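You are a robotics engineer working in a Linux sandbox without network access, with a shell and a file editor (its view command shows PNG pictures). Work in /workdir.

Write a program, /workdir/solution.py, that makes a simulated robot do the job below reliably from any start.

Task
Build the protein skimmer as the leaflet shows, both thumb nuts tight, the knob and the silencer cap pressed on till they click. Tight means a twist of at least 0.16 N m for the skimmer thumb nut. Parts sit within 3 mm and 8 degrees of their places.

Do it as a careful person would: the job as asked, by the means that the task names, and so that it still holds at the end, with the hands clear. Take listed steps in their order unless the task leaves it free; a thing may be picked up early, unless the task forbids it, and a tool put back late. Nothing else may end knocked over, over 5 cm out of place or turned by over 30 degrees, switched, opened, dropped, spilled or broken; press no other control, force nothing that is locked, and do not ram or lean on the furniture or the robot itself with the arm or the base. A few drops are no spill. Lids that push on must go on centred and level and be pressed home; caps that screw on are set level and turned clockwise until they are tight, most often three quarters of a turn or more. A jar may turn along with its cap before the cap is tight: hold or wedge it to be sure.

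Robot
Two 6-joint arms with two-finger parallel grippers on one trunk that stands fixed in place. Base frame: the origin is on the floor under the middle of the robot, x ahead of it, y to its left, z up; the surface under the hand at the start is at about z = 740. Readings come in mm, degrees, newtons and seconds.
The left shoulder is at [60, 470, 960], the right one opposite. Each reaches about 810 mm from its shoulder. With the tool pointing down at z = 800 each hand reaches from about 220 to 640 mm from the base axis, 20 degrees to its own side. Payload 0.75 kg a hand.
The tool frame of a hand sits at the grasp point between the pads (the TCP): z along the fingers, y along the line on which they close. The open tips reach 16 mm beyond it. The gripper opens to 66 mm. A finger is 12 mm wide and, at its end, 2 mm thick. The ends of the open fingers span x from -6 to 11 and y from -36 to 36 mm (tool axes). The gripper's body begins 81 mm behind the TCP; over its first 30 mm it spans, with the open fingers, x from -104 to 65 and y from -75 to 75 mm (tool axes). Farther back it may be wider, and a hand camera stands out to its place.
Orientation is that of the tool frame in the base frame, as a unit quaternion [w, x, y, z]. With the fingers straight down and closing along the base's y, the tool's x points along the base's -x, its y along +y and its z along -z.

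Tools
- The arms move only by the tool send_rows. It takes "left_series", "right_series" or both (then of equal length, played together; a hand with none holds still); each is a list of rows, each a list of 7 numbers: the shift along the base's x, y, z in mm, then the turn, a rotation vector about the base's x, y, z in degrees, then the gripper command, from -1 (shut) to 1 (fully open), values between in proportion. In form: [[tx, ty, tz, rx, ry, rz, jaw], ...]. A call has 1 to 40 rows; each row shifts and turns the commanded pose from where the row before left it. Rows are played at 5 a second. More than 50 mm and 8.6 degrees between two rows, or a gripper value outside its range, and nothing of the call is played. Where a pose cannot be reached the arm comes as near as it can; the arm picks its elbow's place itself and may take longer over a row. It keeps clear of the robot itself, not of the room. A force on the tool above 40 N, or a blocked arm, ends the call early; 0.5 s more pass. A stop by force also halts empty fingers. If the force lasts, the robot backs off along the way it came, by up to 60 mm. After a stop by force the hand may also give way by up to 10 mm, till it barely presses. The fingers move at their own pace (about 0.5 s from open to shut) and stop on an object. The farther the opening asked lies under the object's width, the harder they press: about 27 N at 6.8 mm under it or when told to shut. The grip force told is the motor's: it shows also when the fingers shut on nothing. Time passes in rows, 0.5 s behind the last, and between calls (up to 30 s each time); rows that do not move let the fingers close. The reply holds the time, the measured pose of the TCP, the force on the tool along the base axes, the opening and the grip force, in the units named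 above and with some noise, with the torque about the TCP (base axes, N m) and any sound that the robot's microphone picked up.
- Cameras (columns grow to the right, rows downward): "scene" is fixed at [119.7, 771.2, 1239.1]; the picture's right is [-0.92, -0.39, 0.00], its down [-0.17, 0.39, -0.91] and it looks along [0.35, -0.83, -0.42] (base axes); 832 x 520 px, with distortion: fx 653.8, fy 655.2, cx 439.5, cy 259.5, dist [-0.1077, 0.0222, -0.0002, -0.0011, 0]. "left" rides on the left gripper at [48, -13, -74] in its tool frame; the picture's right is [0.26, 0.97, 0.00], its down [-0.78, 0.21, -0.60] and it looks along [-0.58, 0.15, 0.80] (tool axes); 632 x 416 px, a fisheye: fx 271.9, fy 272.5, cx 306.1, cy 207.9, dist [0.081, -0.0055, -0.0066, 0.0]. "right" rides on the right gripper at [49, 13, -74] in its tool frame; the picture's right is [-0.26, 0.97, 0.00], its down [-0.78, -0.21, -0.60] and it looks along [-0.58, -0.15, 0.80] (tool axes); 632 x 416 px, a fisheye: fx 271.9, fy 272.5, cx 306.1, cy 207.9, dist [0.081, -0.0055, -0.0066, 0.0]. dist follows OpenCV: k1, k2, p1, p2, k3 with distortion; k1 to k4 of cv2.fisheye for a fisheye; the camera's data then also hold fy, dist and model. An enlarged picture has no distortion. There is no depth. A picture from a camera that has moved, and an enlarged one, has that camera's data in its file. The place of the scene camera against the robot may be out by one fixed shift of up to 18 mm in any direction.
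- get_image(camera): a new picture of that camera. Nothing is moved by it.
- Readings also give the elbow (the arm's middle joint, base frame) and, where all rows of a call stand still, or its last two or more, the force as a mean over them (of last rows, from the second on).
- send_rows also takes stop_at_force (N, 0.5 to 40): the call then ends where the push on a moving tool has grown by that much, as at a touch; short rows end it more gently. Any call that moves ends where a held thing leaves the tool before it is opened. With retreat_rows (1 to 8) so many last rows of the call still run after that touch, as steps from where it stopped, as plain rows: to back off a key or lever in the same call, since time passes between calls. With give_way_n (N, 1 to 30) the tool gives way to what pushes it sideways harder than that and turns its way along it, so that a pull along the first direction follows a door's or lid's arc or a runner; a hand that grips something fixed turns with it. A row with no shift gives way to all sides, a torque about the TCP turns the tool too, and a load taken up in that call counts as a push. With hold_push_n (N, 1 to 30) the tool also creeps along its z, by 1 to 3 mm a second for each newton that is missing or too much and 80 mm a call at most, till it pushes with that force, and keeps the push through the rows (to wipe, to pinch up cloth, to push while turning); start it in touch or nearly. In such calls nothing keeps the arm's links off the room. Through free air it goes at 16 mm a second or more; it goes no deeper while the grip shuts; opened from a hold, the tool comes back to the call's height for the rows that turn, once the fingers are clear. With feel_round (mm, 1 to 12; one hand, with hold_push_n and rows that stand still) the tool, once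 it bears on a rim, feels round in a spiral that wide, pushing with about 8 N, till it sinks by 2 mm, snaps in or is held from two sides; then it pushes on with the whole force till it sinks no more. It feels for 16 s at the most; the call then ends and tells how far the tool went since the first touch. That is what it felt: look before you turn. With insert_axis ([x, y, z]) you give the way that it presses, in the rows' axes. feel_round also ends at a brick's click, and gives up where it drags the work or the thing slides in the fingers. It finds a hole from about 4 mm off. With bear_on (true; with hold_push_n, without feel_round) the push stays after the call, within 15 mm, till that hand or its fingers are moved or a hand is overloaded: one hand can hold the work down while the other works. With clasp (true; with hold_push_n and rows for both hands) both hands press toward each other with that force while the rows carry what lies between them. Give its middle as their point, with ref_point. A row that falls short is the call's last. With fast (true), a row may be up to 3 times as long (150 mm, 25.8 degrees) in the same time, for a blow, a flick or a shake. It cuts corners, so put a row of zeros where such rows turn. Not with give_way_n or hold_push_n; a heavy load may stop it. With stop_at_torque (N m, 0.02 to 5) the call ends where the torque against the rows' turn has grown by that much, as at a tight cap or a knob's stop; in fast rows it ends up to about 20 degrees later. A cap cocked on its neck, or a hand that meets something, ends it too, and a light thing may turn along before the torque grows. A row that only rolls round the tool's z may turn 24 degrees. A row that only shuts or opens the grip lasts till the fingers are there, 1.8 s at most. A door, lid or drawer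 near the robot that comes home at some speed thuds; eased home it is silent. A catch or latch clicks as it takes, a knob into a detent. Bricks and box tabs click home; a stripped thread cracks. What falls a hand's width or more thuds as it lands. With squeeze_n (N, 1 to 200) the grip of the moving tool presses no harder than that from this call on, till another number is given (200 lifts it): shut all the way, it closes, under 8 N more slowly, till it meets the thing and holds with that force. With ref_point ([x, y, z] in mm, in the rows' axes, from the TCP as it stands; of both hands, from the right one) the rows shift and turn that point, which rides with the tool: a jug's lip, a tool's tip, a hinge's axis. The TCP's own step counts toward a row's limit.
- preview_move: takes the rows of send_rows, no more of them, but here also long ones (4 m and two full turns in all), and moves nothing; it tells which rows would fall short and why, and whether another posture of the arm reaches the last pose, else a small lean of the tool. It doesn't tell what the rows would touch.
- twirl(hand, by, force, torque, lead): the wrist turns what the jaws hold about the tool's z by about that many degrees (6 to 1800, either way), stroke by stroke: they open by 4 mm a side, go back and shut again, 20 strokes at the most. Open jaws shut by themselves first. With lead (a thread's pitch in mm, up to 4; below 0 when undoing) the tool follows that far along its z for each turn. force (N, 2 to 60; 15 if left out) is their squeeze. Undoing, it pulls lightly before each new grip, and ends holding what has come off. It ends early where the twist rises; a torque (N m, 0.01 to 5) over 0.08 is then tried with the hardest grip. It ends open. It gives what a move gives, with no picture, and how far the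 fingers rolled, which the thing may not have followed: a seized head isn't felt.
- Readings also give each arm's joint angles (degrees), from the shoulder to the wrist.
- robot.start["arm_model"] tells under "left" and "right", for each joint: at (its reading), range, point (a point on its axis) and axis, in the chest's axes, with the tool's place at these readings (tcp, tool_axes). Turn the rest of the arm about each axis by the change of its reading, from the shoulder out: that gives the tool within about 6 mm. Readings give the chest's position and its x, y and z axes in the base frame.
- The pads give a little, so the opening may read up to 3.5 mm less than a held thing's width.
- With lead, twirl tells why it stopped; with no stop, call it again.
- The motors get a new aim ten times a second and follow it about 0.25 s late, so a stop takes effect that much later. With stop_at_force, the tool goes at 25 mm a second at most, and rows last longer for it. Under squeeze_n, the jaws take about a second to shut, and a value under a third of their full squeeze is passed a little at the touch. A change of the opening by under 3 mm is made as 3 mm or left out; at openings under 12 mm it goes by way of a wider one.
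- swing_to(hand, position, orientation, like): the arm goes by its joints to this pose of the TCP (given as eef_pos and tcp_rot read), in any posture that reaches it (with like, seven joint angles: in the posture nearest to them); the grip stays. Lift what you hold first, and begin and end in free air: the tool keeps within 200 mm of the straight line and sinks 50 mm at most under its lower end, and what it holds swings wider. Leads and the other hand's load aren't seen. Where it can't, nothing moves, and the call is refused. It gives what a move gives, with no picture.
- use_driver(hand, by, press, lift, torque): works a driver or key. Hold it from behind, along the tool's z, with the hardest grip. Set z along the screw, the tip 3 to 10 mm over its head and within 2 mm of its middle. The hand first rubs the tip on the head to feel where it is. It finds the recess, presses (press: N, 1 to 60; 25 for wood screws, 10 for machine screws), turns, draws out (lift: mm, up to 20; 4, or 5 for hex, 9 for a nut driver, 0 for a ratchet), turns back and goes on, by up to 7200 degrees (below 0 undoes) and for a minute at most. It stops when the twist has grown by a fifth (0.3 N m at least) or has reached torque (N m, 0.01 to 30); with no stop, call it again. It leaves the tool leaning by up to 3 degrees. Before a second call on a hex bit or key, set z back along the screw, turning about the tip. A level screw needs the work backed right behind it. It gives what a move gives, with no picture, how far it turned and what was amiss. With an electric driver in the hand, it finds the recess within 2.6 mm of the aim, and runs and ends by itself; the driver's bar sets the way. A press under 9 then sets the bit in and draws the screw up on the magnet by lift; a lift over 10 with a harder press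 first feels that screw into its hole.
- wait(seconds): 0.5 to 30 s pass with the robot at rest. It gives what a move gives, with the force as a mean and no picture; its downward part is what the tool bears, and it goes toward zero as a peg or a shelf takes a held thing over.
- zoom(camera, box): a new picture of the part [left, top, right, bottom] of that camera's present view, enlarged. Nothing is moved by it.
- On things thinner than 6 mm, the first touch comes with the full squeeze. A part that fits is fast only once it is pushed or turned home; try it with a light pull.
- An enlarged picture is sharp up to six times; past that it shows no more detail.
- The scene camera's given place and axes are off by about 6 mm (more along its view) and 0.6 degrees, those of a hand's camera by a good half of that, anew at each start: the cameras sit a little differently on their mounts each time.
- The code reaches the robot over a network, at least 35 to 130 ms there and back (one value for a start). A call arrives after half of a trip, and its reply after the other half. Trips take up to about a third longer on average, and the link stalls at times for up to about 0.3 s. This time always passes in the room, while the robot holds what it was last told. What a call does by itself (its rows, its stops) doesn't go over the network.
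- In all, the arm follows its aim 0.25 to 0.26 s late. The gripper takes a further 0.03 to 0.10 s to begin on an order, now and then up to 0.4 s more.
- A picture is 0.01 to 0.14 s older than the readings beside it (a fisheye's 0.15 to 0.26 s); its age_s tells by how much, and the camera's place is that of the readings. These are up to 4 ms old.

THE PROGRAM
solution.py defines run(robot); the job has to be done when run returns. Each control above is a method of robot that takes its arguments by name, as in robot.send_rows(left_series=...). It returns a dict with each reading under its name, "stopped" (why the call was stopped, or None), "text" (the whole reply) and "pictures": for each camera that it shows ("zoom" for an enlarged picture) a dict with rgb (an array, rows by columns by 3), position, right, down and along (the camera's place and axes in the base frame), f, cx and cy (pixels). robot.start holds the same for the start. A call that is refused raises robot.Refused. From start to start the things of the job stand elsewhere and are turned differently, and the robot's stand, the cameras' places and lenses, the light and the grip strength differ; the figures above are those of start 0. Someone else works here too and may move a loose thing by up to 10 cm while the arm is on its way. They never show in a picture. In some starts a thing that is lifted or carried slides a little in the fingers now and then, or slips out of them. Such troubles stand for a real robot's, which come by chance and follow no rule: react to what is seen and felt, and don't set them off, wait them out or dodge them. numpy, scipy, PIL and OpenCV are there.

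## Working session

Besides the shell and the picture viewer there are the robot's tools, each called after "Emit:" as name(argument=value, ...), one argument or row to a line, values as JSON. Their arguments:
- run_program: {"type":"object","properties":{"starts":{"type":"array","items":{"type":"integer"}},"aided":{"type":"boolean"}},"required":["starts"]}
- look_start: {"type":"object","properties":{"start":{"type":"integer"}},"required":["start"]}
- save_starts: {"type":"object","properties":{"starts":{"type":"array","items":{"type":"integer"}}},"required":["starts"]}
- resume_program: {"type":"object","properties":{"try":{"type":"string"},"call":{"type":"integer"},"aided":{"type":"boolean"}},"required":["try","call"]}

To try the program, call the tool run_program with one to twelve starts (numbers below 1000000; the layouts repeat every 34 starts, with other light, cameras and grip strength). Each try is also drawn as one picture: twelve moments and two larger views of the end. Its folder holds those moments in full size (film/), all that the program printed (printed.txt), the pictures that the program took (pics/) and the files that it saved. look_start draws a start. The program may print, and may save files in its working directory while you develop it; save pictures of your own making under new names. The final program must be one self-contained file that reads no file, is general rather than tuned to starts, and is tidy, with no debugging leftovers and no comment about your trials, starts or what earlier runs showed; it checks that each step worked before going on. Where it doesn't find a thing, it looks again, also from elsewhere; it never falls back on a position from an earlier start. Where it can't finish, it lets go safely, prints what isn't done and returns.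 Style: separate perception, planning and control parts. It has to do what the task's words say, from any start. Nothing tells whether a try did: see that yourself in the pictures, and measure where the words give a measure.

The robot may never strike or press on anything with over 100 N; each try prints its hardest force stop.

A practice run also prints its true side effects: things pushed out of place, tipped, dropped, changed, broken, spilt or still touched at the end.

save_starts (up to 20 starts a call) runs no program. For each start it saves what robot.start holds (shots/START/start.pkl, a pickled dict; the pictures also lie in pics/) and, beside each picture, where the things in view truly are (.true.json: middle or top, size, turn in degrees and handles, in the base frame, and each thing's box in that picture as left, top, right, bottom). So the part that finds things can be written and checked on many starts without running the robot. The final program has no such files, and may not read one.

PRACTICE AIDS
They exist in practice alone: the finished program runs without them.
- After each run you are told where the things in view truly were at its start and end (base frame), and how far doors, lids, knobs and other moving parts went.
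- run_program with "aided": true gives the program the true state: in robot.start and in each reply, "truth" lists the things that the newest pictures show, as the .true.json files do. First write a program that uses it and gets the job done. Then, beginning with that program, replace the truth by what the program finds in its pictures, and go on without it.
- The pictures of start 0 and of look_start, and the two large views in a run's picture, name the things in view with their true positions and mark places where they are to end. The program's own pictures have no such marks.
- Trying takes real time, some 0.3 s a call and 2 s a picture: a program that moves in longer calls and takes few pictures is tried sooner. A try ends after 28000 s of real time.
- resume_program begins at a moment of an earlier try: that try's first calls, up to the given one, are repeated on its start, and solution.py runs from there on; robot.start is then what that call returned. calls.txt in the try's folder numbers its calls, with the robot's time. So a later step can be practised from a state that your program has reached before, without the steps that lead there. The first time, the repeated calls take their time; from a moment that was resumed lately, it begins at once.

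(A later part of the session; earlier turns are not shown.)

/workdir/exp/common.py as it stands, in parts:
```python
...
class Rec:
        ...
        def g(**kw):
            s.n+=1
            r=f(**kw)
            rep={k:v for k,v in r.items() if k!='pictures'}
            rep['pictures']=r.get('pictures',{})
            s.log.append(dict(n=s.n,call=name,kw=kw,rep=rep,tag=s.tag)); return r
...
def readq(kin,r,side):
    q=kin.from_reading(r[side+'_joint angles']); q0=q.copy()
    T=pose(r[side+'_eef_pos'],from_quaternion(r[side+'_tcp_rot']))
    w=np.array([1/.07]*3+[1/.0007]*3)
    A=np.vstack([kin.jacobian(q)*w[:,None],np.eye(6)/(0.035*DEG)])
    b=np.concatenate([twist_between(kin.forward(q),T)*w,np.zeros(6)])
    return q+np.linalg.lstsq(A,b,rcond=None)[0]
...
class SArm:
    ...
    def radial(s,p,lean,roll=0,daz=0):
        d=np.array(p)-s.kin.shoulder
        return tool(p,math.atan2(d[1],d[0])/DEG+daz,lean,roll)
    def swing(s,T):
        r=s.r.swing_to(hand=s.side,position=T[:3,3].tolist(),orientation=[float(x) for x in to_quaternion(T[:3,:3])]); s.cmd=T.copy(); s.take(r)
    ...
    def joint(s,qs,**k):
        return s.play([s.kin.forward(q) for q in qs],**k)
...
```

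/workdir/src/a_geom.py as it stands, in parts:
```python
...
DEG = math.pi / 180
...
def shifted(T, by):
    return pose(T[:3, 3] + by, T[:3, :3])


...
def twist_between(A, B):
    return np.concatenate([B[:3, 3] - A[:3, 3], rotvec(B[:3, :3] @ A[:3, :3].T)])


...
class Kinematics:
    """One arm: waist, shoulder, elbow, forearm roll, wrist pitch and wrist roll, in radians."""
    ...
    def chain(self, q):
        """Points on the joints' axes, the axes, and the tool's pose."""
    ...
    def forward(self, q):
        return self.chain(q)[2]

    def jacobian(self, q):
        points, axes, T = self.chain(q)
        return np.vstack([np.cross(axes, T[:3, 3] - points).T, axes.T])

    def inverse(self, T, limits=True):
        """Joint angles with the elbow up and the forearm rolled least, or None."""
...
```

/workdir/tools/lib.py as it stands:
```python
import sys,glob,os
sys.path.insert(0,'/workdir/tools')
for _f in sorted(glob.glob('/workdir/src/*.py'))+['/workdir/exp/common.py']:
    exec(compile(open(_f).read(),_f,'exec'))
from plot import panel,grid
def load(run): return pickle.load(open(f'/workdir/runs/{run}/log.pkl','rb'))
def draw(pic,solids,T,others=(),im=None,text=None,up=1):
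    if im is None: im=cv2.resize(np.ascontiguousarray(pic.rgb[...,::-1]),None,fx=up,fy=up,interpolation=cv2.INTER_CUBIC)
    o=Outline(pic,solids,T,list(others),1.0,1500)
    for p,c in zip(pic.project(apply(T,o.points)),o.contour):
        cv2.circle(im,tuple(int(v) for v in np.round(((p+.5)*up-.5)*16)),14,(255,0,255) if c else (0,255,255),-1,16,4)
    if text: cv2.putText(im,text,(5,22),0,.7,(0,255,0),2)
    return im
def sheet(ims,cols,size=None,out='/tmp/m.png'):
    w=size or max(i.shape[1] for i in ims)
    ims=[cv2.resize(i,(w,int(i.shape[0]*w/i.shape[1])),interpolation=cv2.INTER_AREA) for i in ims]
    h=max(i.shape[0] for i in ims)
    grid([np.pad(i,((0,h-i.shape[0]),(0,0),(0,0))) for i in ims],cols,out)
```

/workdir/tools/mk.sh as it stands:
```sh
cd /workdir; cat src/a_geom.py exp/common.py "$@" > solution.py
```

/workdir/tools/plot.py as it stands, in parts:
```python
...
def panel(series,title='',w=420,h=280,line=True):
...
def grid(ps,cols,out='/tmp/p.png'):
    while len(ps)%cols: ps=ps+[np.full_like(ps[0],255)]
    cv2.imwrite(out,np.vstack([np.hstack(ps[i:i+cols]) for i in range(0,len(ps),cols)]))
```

```bash
cd /workdir; cat > /tmp/a.py <<'E'
import sys; sys.path.insert(0,'/workdir/tools')
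from params0 import *
log=load('008_start3'); kin=Kinematics('left',[60,470,960]); ps=[]
def get(tag):
    E=[e for e in log if e['tag']==tag]
    return np.array([readq(kin,e['rep'],'left') for e in E]),np.array([kin.inverse(e['cmd'],False) for e in E]),E
for tag in ('a','b','c','wait','zero'):
    q,qc,E=get(tag); d=(q-qc)/DEG
    x=np.array([twist_between(kin.forward(b),kin.forward(a))/[1,1,1,DEG,DEG,DEG] for a,b in zip(q,qc)]); t=np.arange(len(q))
    det=lambda v:v-np.polyval(np.polyfit(t,v,1),t[:,None])
    xd,dd=det(x),det(d)
    print(tag,'joint',d.mean(0),dd.std(0),'ac',(dd[1:]*dd[:-1]).mean(0)/dd.var(0),'cart',xd.std(0))
    if tag=='a': print(np.corrcoef(dd.T)); print(np.corrcoef(xd.T))
    ps.append(panel([(t,d[:,j]) for j in range(6)],tag,600,330))
q,qc,E=get('press'); d=(q-qc)/DEG; t=np.arange(len(q))
F=np.array([e['rep']['left_force'] for e in E]); M=np.array([e['rep']['left_ft_torque'] for e in E]); tau=np.array([kin.jacobian(a).T@np.r_[f/1000,m] for a,f,m in zip(q,F,M)])
X=np.array([e['rep']['left_eef_pos'] for e in E])
ps+=[panel([(t,d[:,j]) for j in range(6)],'press dq',600,330),panel([(t,F[:,j]) for j in range(3)],'F',600,330),panel([(t,X[:,j]-X[8,j]) for j in range(3)],'X',600,330),panel([(d[:,j],tau[:,j]) for j in range(5)],'tau vs dq',600,330)]
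grid(ps,3)
E
python3 /tmp/a.py
```

```text
a joint [-0.33  0.29  1.04 -0.21  0.   -0.17] [0.11 0.12 0.14 0.14 0.16 0.17] ac [ 0.07 -0.16  0.07 -0.11  0.05  0.51] cart [0.43 0.57 0.49 0.11 0.13 0.08]
[[ 1.   -0.28  0.32 -0.77 -0.46  0.83]
 [-0.28  1.   -0.8   0.44  0.55 -0.02]
 [ 0.32 -0.8   1.   -0.43 -0.81  0.04]
 [-0.77  0.44 -0.43  1.    0.6  -0.71]
 [-0.46  0.55 -0.81  0.6   1.   -0.27]
 [ 0.83 -0.02  0.04 -0.71 -0.27  1.  ]]
[[ 1.   -0.17 -0.14  0.21  0.08 -0.38]
 [-0.17  1.   -0.14 -0.24 -0.06 -0.09]
 [-0.14 -0.14  1.   -0.1  -0.28  0.1 ]
 [ 0.21 -0.24 -0.1   1.    0.64 -0.1 ]
 [ 0.08 -0.06 -0.28  0.64  1.   -0.18]
 [-0.38 -0.09  0.1  -0.1  -0.18  1.  ]]
b joint [-0.34  0.45  0.89 -0.27 -0.2  -0.08] [0.07 0.11 0.12 0.11 0.22 0.09] ac [0.68 0.56 0.57 0.43 0.5  0.78] cart [0.65 0.45 0.59 0.11 0.24 0.09]
c joint [0.15 1.73 0.07 0.13 0.16 0.08] [0.09 0.12 0.16 0.14 0.18 0.15] ac [ 0.18  0.    0.07  0.12 -0.07  0.41] cart [0.38 0.48 0.41 0.11 0.15 0.08]
wait joint [ 0.11  1.5   0.36  0.07 -0.22 -0.02] [0.01 0.01 0.   0.01 0.01 0.01] ac [-0.67 -0.27 -0.97 -0.61 -0.47 -0.24] cart [0.02 0.04 0.03 0.01 0.   0.01]
zero joint [ 0.06  1.38  0.47  0.05 -0.22 -0.02] [0.   0.01 0.01 0.01 0.01 0.  ] ac [-0.2  -0.33 -0.27 -0.12 -0.16 -0.03] cart [0.03 0.03 0.03 0.   0.   0.  ]
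```

View /tmp/p.png

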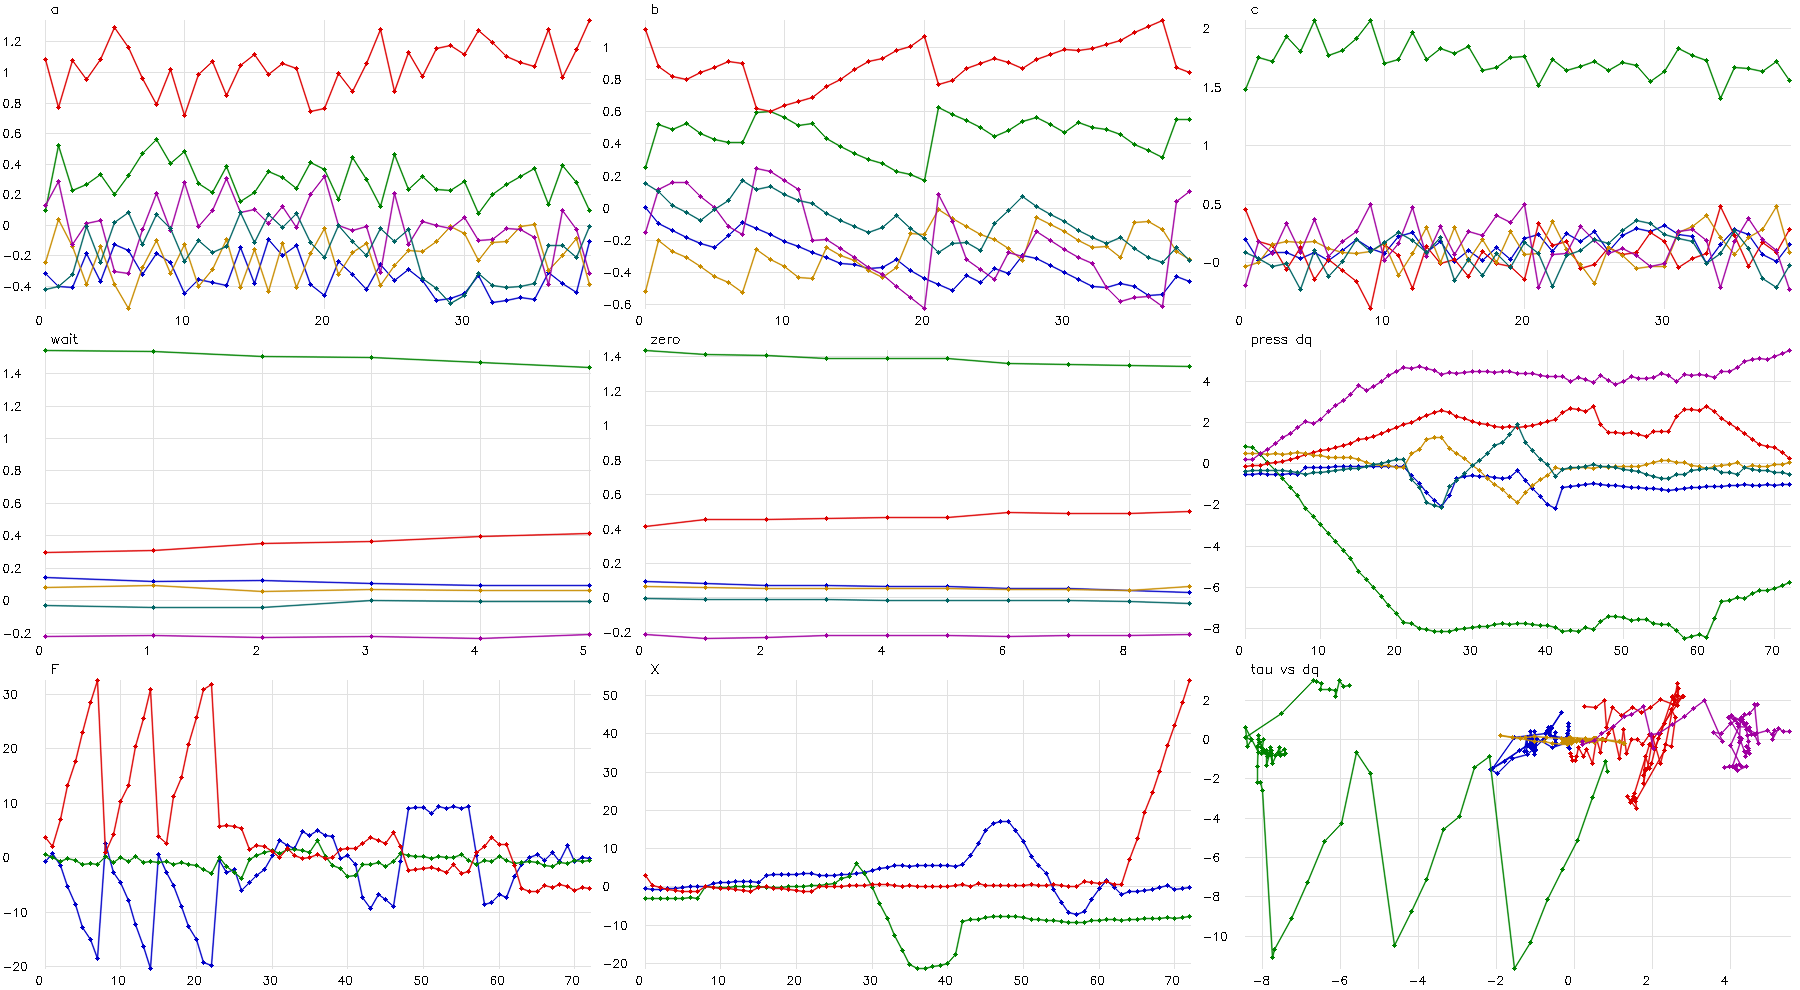

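```bash
cd /workdir; cat > /tmp/a.py <<'E'
import sys; sys.path.insert(0,'/workdir/tools')
from params0 import *
log=load('008_start3'); kin=Kinematics('left',[60,470,960]); ps=[]
def get(tag):
    E=[e for e in log if e['tag']==tag]
    return np.array([readq(kin,e['rep'],'left') for e in E]),np.array([kin.inverse(e['cmd'],False) for e in E]),E
for tag in 'bac':
    q,qc,E=get(tag); t=np.arange(len(q))
    x=np.array([twist_between(kin.forward(q[0]),kin.forward(a))/[1,1,1,DEG,DEG,DEG] for a in q])
    print(np.array(E[3]['kw']['left_series'][0]))
    if tag=='b': ps+=[panel([(t,(q-q[0])[:,j]/DEG) for j in range(6)],'q',600,330),panel([(t,x[:,j]) for j in range(3)],'x',600,330),panel([(t,x[:,j]) for j in range(3,6)],'r',600,330)]
    else: ps+=[panel([(t[1:],np.diff(q,axis=0)[:,j]/DEG) for j in range(3)],'dq',600,330),panel([(t[1:],np.diff(x[:,j])) for j in range(3)],'dx',600,330),panel([(t[1:],np.diff(x[:,j])) for j in range(3,6)],'dr',600,330)]
grid(ps,3)
E
python3 /tmp/a.py
```

```text
[-0.13  0.55 -0.09  0.04  0.07  0.    1.  ]
[ 0.35  3.18 -0.66  0.37  0.33 -0.04  1.  ]
[ 0.68 -3.32  0.54 -0.23 -0.44 -0.01  1.  ]
```

View /tmp/p.png

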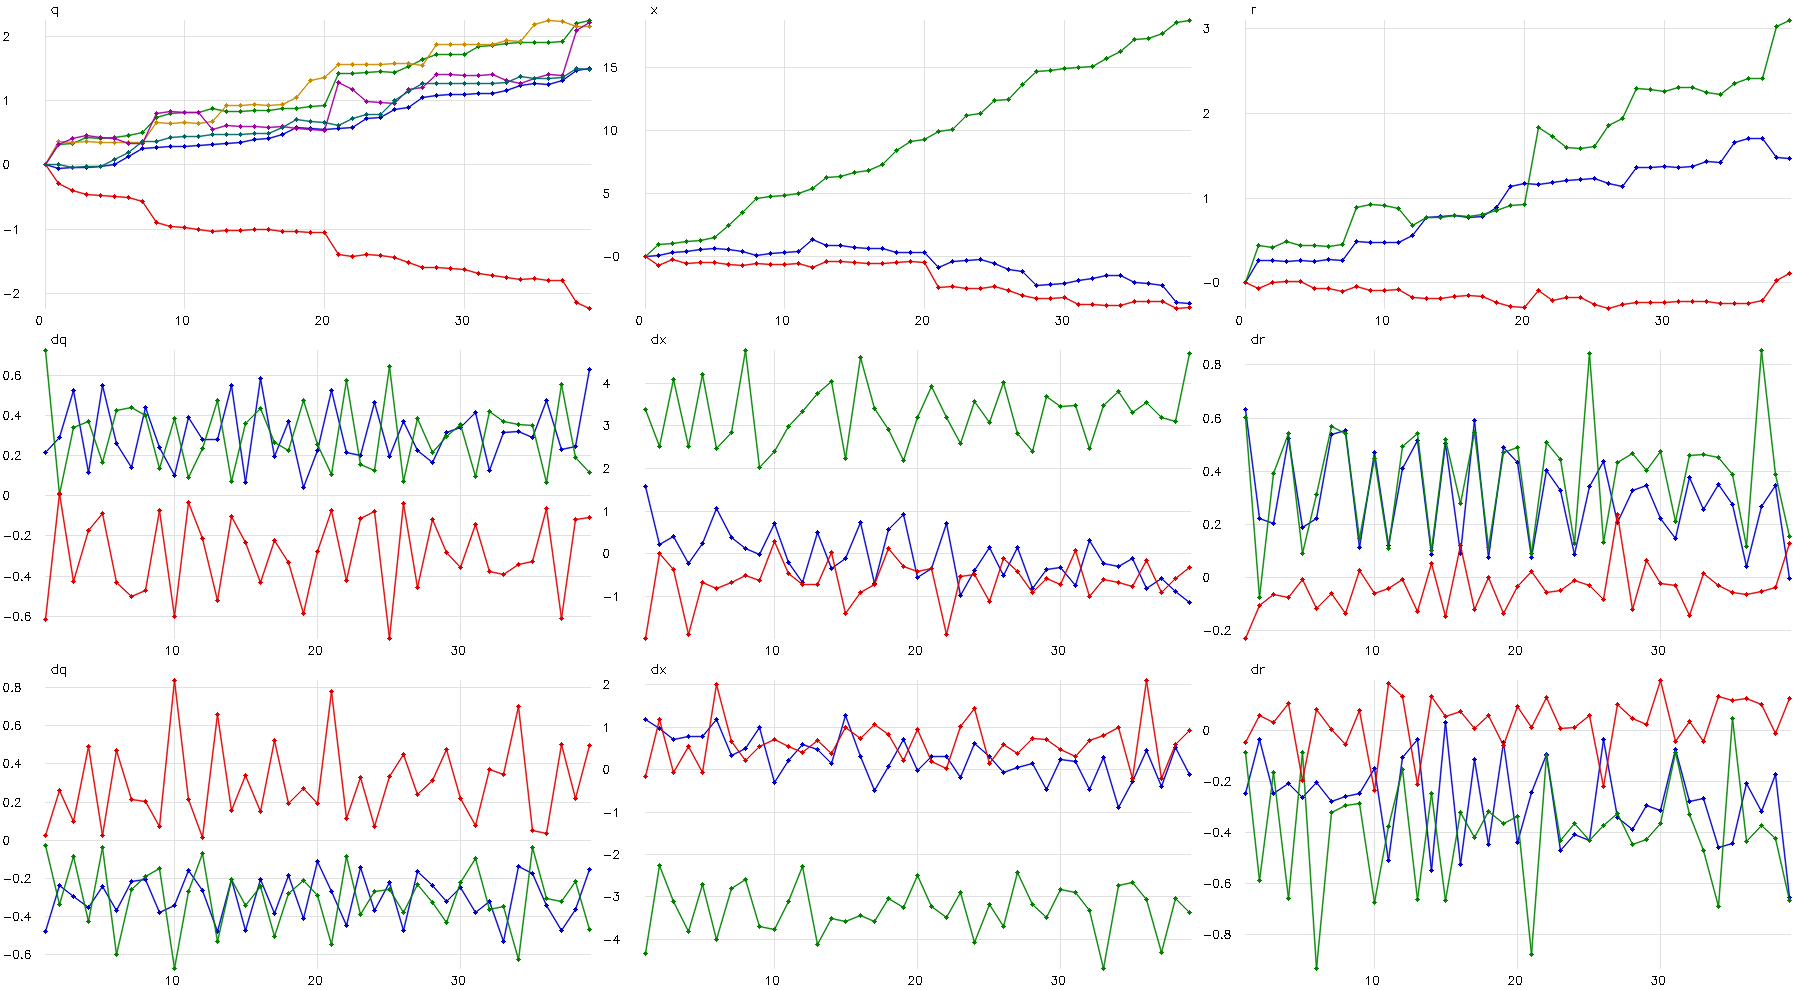

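```bash
cd /workdir
cat >> exp/common.py <<'E'
def grav(kin,q):
    pts,ax,T=kin.chain(q); sh,el,wr=pts[0],pts[2],pts[3]
    M=[(sh+(el-sh)*.7,.79,1),(el+(wr-el)*.5,.74,2),(wr+T[:3,2]*100-T[:3,0]*5,.8,5)]
    return np.array([sum(np.dot(np.cross(p-pts[j],[0,0,-9.81*m]),ax[j])/1000 for p,m,l in M if l>=j) for j in range(6)])
E
cat > exp/e6.py <<'E'
def main(r):
    L,R=SArm(r,'left'),SArm(r,'right'); k=int(r.start['left_eef_pos'][0]*10)
    R.swing(R.radial([300,-400,1050],0))
    P=L.radial(*{3456:([480,470,1000],20),2838:([400,0,1020],45)}.get(k,([380,150,930],0))); L.swing(P); q=L.kin.inverse(P); sg=np.array([1,1,-1,1,1,1])*DEG
    for tag,st in (('a',.5),('b',-.8),('c',1.1),('d',-.9)):
        r.tag='pre'; q=q+sg*2*np.sign(st); L.joint([q]); r.tag=tag
        for i in range(12): q=q+sg*st*(1+.1*math.sin(i*i)); L.joint([q])
    L.swing(P); q0=L.kin.inverse(P); g=grav(L.kin,q0); print(g)
    sag=np.array([0,.19*g[1],.5,0,.05,0])*DEG; band=np.array([.25,.12*g[1],.48,.17,.1,.15])*DEG
    rng=np.random.default_rng(1)
    for S in ('S1','S2','S3','S4'):
        r.tag=S
        for i in range(30):
            T=shifted(P,rng.uniform(-1,1,3)*[1.5,1.5,2]); qt=L.kin.inverse(T); d=np.sign(qt-L.q); qc=qt-sag+d*band; before=L.q.copy()
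            back=qc-d*.8*DEG
            if S=='S1': L.joint([qc])
            if S=='S2': L.joint([back,qc])
            if S=='S3': L.joint([back,qc,qc,qc-d*np.array([0,.75,.5,0,0,0])*DEG])
            if S=='S4': L.joint([qc-d*np.array([0,.8,.8,0,0,0])*DEG,qc])
            r.log[-1].update(qt=qt,before=before)
E
sh tools/mk.sh exp/e6.py
```

```text
(no output)
```

Emit:
run_program(
  starts=[3,0],
  aided=true,
)

```text
start 3: the program ran to its end; ended at 170 s after 175 calls; force stops 0; side effects: none; picture: runs/009_start3/film.png
truly, at the start (base frame, mm): skimmer base middle [405.0, 3.0, 812.0], turned -170.0 degrees; large seal middle [278.0, 281.0, 759.0], turned -80.0 degrees; skimmer pump middle [330.0, -129.0, 768.0], turned -18.0 degrees; bubble plate middle [416.0, 174.0, 746.0], turned 84.0 degrees; body tube middle [558.0, 72.0, 795.0], turned 22.0 degrees; cone plate middle [585.0, 306.0, 765.0], turned 169.0 degrees; outlet pipe middle [556.0, -178.0, 823.0], turned -96.0 degrees; air pipe middle [550.0, -228.0, 820.0], turned -96.0 degrees; air silencer middle [461.0, -208.0, 758.0], turned 146.0 degrees; silencer foam middle [487.0, -105.0, 756.0], turned 20.0 degrees; neck tube middle [632.0, -297.0, 772.0], turned -82.0 degrees; small seal middle [292.0, 203.0, 759.0], turned -80.0 degrees; collection cup middle [392.0, -288.0, 770.0], turned -70.0 degrees; cup lid middle [301.0, -297.0, 753.0], turned -97.0 degrees; skimmer thumb nut middle [474.0, 114.0, 748.0], turned 1.0 degrees; skimmer thumb nut middle [408.0, -137.0, 748.0], turned -145.0 degrees
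truly, at the end (base frame, mm): skimmer base middle [405.0, 3.0, 812.0], turned -170.0 degrees; large seal middle [278.0, 281.0, 759.0], turned -80.0 degrees; skimmer pump middle [330.0, -129.0, 768.0], turned -18.0 degrees; bubble plate middle [416.0, 174.0, 746.0], turned 84.0 degrees; body tube middle [558.0, 72.0, 795.0], turned 22.0 degrees; cone plate middle [585.0, 306.0, 765.0], turned 169.0 degrees; outlet pipe middle [556.0, -178.0, 823.0], turned -96.0 degrees; air pipe middle [550.0, -228.0, 820.0], turned -96.0 degrees; air silencer middle [461.0, -208.0, 758.0], turned 146.0 degrees; silencer foam middle [487.0, -105.0, 756.0], turned 20.0 degrees; neck tube middle [632.0, -297.0, 772.0], turned -82.0 degrees; small seal middle [292.0, 203.0, 759.0], turned -80.0 degrees; collection cup middle [392.0, -288.0, 770.0], turned -70.0 degrees; cup lid middle [301.0, -297.0, 753.0], turned -97.0 degrees; skimmer thumb nut middle [474.0, 114.0, 748.0], turned 1.0 degrees; skimmer thumb nut middle [408.0, -137.0, 748.0], turned -145.0 degrees
[0.   4.89 3.65 0.   0.31 0.  ]

start 0: the program ran to its end; ended at 173 s after 175 calls; force stops 0; side effects: none; picture: runs/009_start0/film.png
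truly, at the start (base frame, mm): skimmer base middle [492.0, -105.0, 812.0], turned -7.0 degrees; large seal middle [345.0, 172.0, 759.0], turned -68.0 degrees; skimmer pump middle [518.0, 64.0, 768.0], turned -173.0 degrees; bubble plate middle [331.0, -136.0, 746.0], turned -123.0 degrees; body tube middle [400.0, 340.0, 795.0], turned 173.0 degrees; cone plate middle [554.0, 265.0, 765.0], turned -27.0 degrees; outlet pipe middle [648.0, -250.0, 823.0], turned -93.0 degrees; air pipe middle [646.0, -300.0, 820.0], turned -93.0 degrees; air silencer middle [535.0, -296.0, 758.0], turned -121.0 degrees; silencer foam middle [533.0, -372.0, 756.0], turned -167.0 degrees; neck tube middle [427.0, -430.0, 772.0], turned -23.0 degrees; small seal middle [376.0, 98.0, 759.0], turned -68.0 degrees; collection cup middle [356.0, -437.0, 770.0], turned 93.0 degrees; cup lid middle [434.0, -344.0, 753.0], turned 103.0 degrees; skimmer thumb nut middle [451.0, 13.0, 748.0], turned -155.0 degrees; skimmer thumb nut middle [295.0, -250.0, 748.0], turned -5.0 degrees
truly, at the end (base frame, mm): skimmer base middle [492.0, -105.0, 812.0], turned -7.0 degrees; large seal middle [345.0, 172.0, 759.0], turned -68.0 degrees; skimmer pump middle [518.0, 64.0, 768.0], turned -173.0 degrees; bubble plate middle [331.0, -136.0, 746.0], turned -123.0 degrees; body tube middle [400.0, 340.0, 795.0], turned 173.0 degrees; cone plate middle [554.0, 265.0, 765.0], turned -27.0 degrees; outlet pipe middle [648.0, -250.0, 823.0], turned -93.0 degrees; air pipe middle [646.0, -300.0, 820.0], turned -93.0 degrees; air silencer middle [535.0, -296.0, 758.0], turned -121.0 degrees; silencer foam middle [533.0, -372.0, 756.0], turned -167.0 degrees; neck tube middle [427.0, -430.0, 772.0],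 turned -23.0 degrees; small seal middle [376.0, 98.0, 759.0], turned -68.0 degrees; collection cup middle [356.0, -437.0, 770.0], turned 93.0 degrees; cup lid middle [434.0, -344.0, 753.0], turned 103.0 degrees; skimmer thumb nut middle [451.0, 13.0, 748.0], turned -155.0 degrees; skimmer thumb nut middle [295.0, -250.0, 748.0], turned -5.0 degrees
[ 0.    6.95  3.94  0.    0.58 -0.  ]
```

```bash
cd /workdir; cat > /tmp/a.py <<'E'
import sys; sys.path.insert(0,'/workdir/tools')
from params0 import *
kin=Kinematics('left',[60,470,960]); ps=[]
for run in ('009_start3','009_start0'):
  log=load(run)
  def get(tag):
    E=[e for e in log if e['tag']==tag and e['call']=='send_rows']
    return np.array([readq(kin,e['rep'],'left') for e in E]),np.array([kin.inverse(e['cmd'],False) for e in E]),E
  for tag in 'abcd':
    q,qc,E=get(tag); d=(q-qc)/DEG
    x=np.array([twist_between(kin.forward(b),kin.forward(a))/[1,1,1,DEG,DEG,DEG] for a,b in zip(q,qc)]); t=np.arange(len(q))
    det=lambda v:v-np.polyval(np.polyfit(t,v,1),t[:,None])
    print(tag,grav(kin,q[6])[[1,2,4]],d.mean(0),det(d).std(0),'cart',det(x).std(0)[:3])
  SS=[]
  for tag in ('S1','S2','S3','S4'):
    q,qc,E=get(tag); qt=np.array([e['qt'] for e in E]); b=np.array([e['before'] for e in E]); d=np.sign(qt-b)
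    x=np.array([twist_between(kin.forward(b),kin.forward(a))/[1,1,1,DEG,DEG,DEG] for a,b in zip(q,qt)])
    e=(q-qt)/DEG; print(tag,'mean',e.mean(0),'over',((e-e.mean(0))*d).mean(0),'sd',((e-e.mean(0))*d).std(0),'cart',x.std(0)[:3]); SS.append(((qt-b)/DEG,(q-b)/DEG))
  ps+=[panel([(s[0][:,j],s[1][:,j]) for s in SS],'moved vs wanted %d'%j,380,330,False) for j in range(5)]
grid(ps,5)
E
python3 /tmp/a.py
```

```text
a [5.4  3.54 0.21] [-0.28  0.35  1.02 -0.27 -0.   -0.25] [0.1  0.06 0.08 0.11 0.08 0.17] cart [0.29 0.47 0.34]
b [5.05 3.6  0.28] [ 0.35  1.45 -0.01  0.11  0.4   0.42] [0.14 0.07 0.12 0.2  0.13 0.29] cart [0.42 0.64 0.28]
c [5.44 3.53 0.21] [-0.35  0.18  1.24 -0.2  -0.14 -0.35] [0.12 0.08 0.11 0.16 0.14 0.23] cart [0.35 0.55 0.22]
d [5.32 3.56 0.24] [0.42 1.54 0.01 0.04 0.26 0.54] [0.07 0.09 0.13 0.15 0.17 0.16] cart [0.34 0.37 0.31]
S1 mean [-0.02 -0.05  0.09 -0.03  0.03 -0.03] over [-0.06  0.   -0.03  0.09 -0.03  0.  ] sd [0.09 0.12 0.15 0.2  0.19 0.17] cart [0.6  0.86 0.68]
S2 mean [-0.02 -0.1   0.03 -0.06  0.15 -0.05] over [-0.1   0.06  0.02 -0.02 -0.03 -0.13] sd [0.1  0.11 0.18 0.23 0.15 0.21] cart [0.55 0.84 0.79]
S3 mean [-0.01 -0.13  0.09 -0.03  0.1  -0.  ] over [-0.06  0.01 -0.    0.1   0.12 -0.05] sd [0.08 0.11 0.16 0.17 0.16 0.2 ] cart [0.94 0.87 0.71]
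S4 mean [-0.07 -0.21  0.1   0.03  0.11 -0.05] over [-0.05  0.05  0.    0.06  0.01 -0.03] sd [0.07 0.13 0.18 0.16 0.17 0.13] cart [0.53 0.73 1.02]
a [7.4  3.85 0.51] [-0.16  0.48  1.07 -0.28  0.04  0.03] [0.06 0.08 0.12 0.17 0.13 0.17] cart [0.26 0.53 0.4 ]
b [7.11 3.88 0.55] [0.24 1.91 0.08 0.1  0.45 0.12] [0.09 0.05 0.09 0.27 0.13 0.21] cart [0.52 0.56 0.48]
c [7.45 3.84 0.5 ] [-0.11  0.48  1.05 -0.22  0.14 -0.  ] [0.08 0.06 0.11 0.25 0.14 0.23] cart [0.41 0.37 0.31]
d [7.35 3.85 0.53] [0.2  1.96 0.06 0.11 0.44 0.16] [0.07 0.08 0.15 0.2  0.2  0.2 ] cart [0.41 0.3  0.25]
S1 mean [-0.02 -0.1   0.03  0.03  0.2  -0.02] over [-0.    0.1   0.01  0.09  0.03  0.12] sd [0.09 0.09 0.18 0.26 0.18 0.26] cart [0.51 0.77 1.28]
S2 mean [ 0.02 -0.18  0.2  -0.04  0.2   0.11] over [ 0.02  0.12  0.04  0.08 -0.06  0.12] sd [0.07 0.08 0.16 0.25 0.18 0.19] cart [0.47 0.44 1.41]
S3 mean [-0.04 -0.25  0.27  0.1   0.24 -0.01] over [0.04 0.08 0.04 0.03 0.06 0.09] sd [0.08 0.14 0.19 0.22 0.22 0.24] cart [0.71 0.7  1.85]
S4 mean [-0.11 -0.28  0.41  0.21  0.07 -0.16] over [ 0.04  0.11  0.02  0.12 -0.03  0.1 ] sd [0.08 0.18 0.17 0.25 0.17 0.28] cart [0.47 0.63 2.62]
```

View /tmp/p.png

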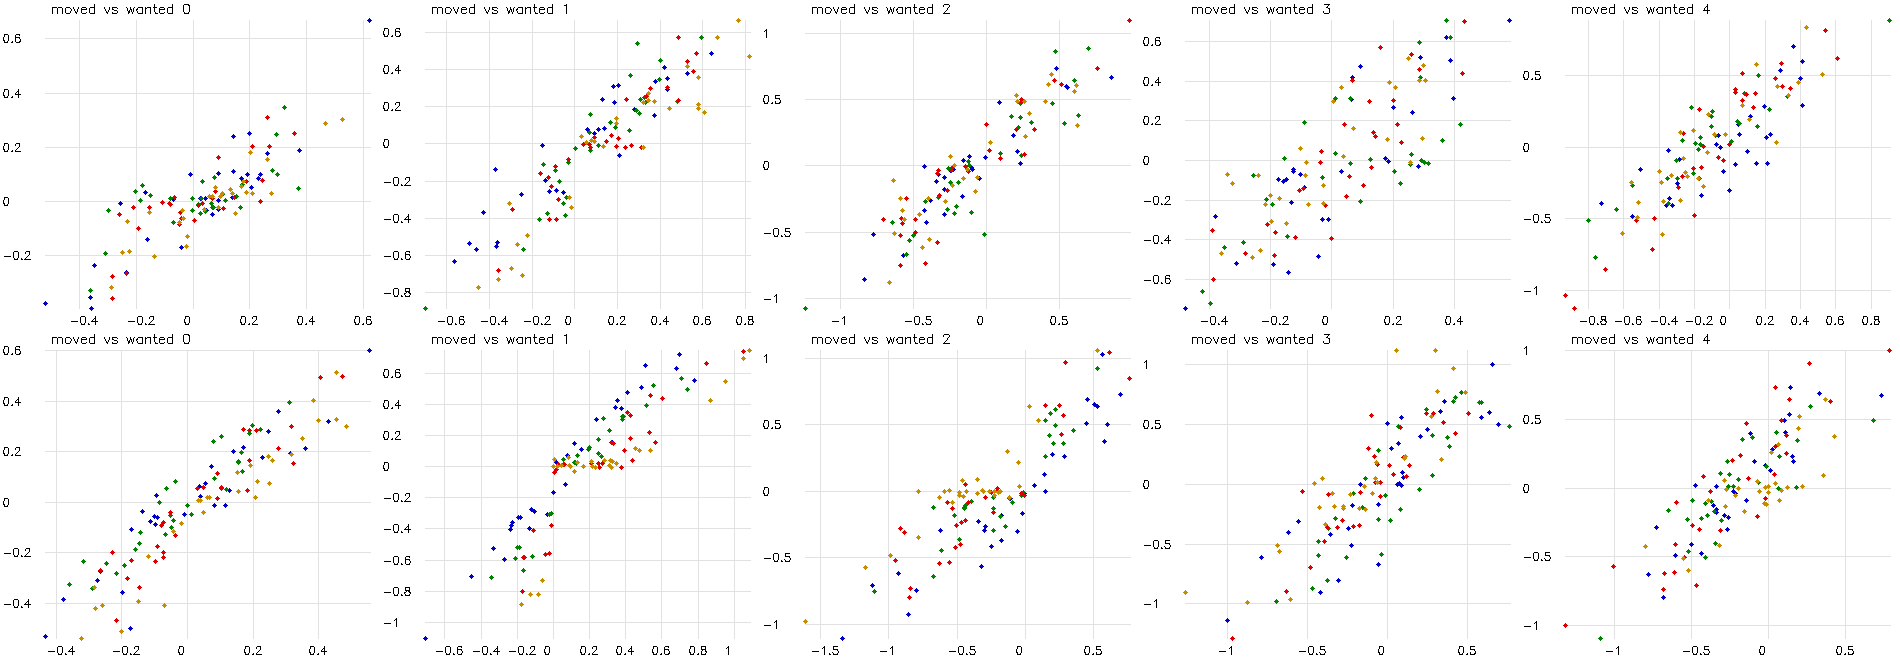

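```bash
cd /workdir; ls; ls src exp tools runs; wc -l src/* exp/* tools/*
```

```text
exp
pics
runs
shots
solution.py
src
start0
tools
exp:
common.py
e1.py
e2.py
e3.py
e4.py
e5.py
e6.py

runs:
002_start3
003_start3
004_start0
004_start3
005_start0
005_start12
005_start3
006_start3
007_start3
008_start3
009_start0
009_start3

src:
a_geom.py
b_shape.py
d_edges.py

tools:
cal.py
lib.py
mk.sh
mont.py
params0.py
plot.py
  158 src/a_geom.py
  142 src/b_shape.py
  270 src/d_edges.py
   88 exp/common.py
   17 exp/e1.py
   23 exp/e2.py
   32 exp/e3.py
   20 exp/e4.py
   21 exp/e5.py
   20 exp/e6.py
   34 tools/cal.py
   18 tools/lib.py
    1 tools/mk.sh
   13 tools/mont.py
   45 tools/params0.py
   20 tools/plot.py
  922 total
```

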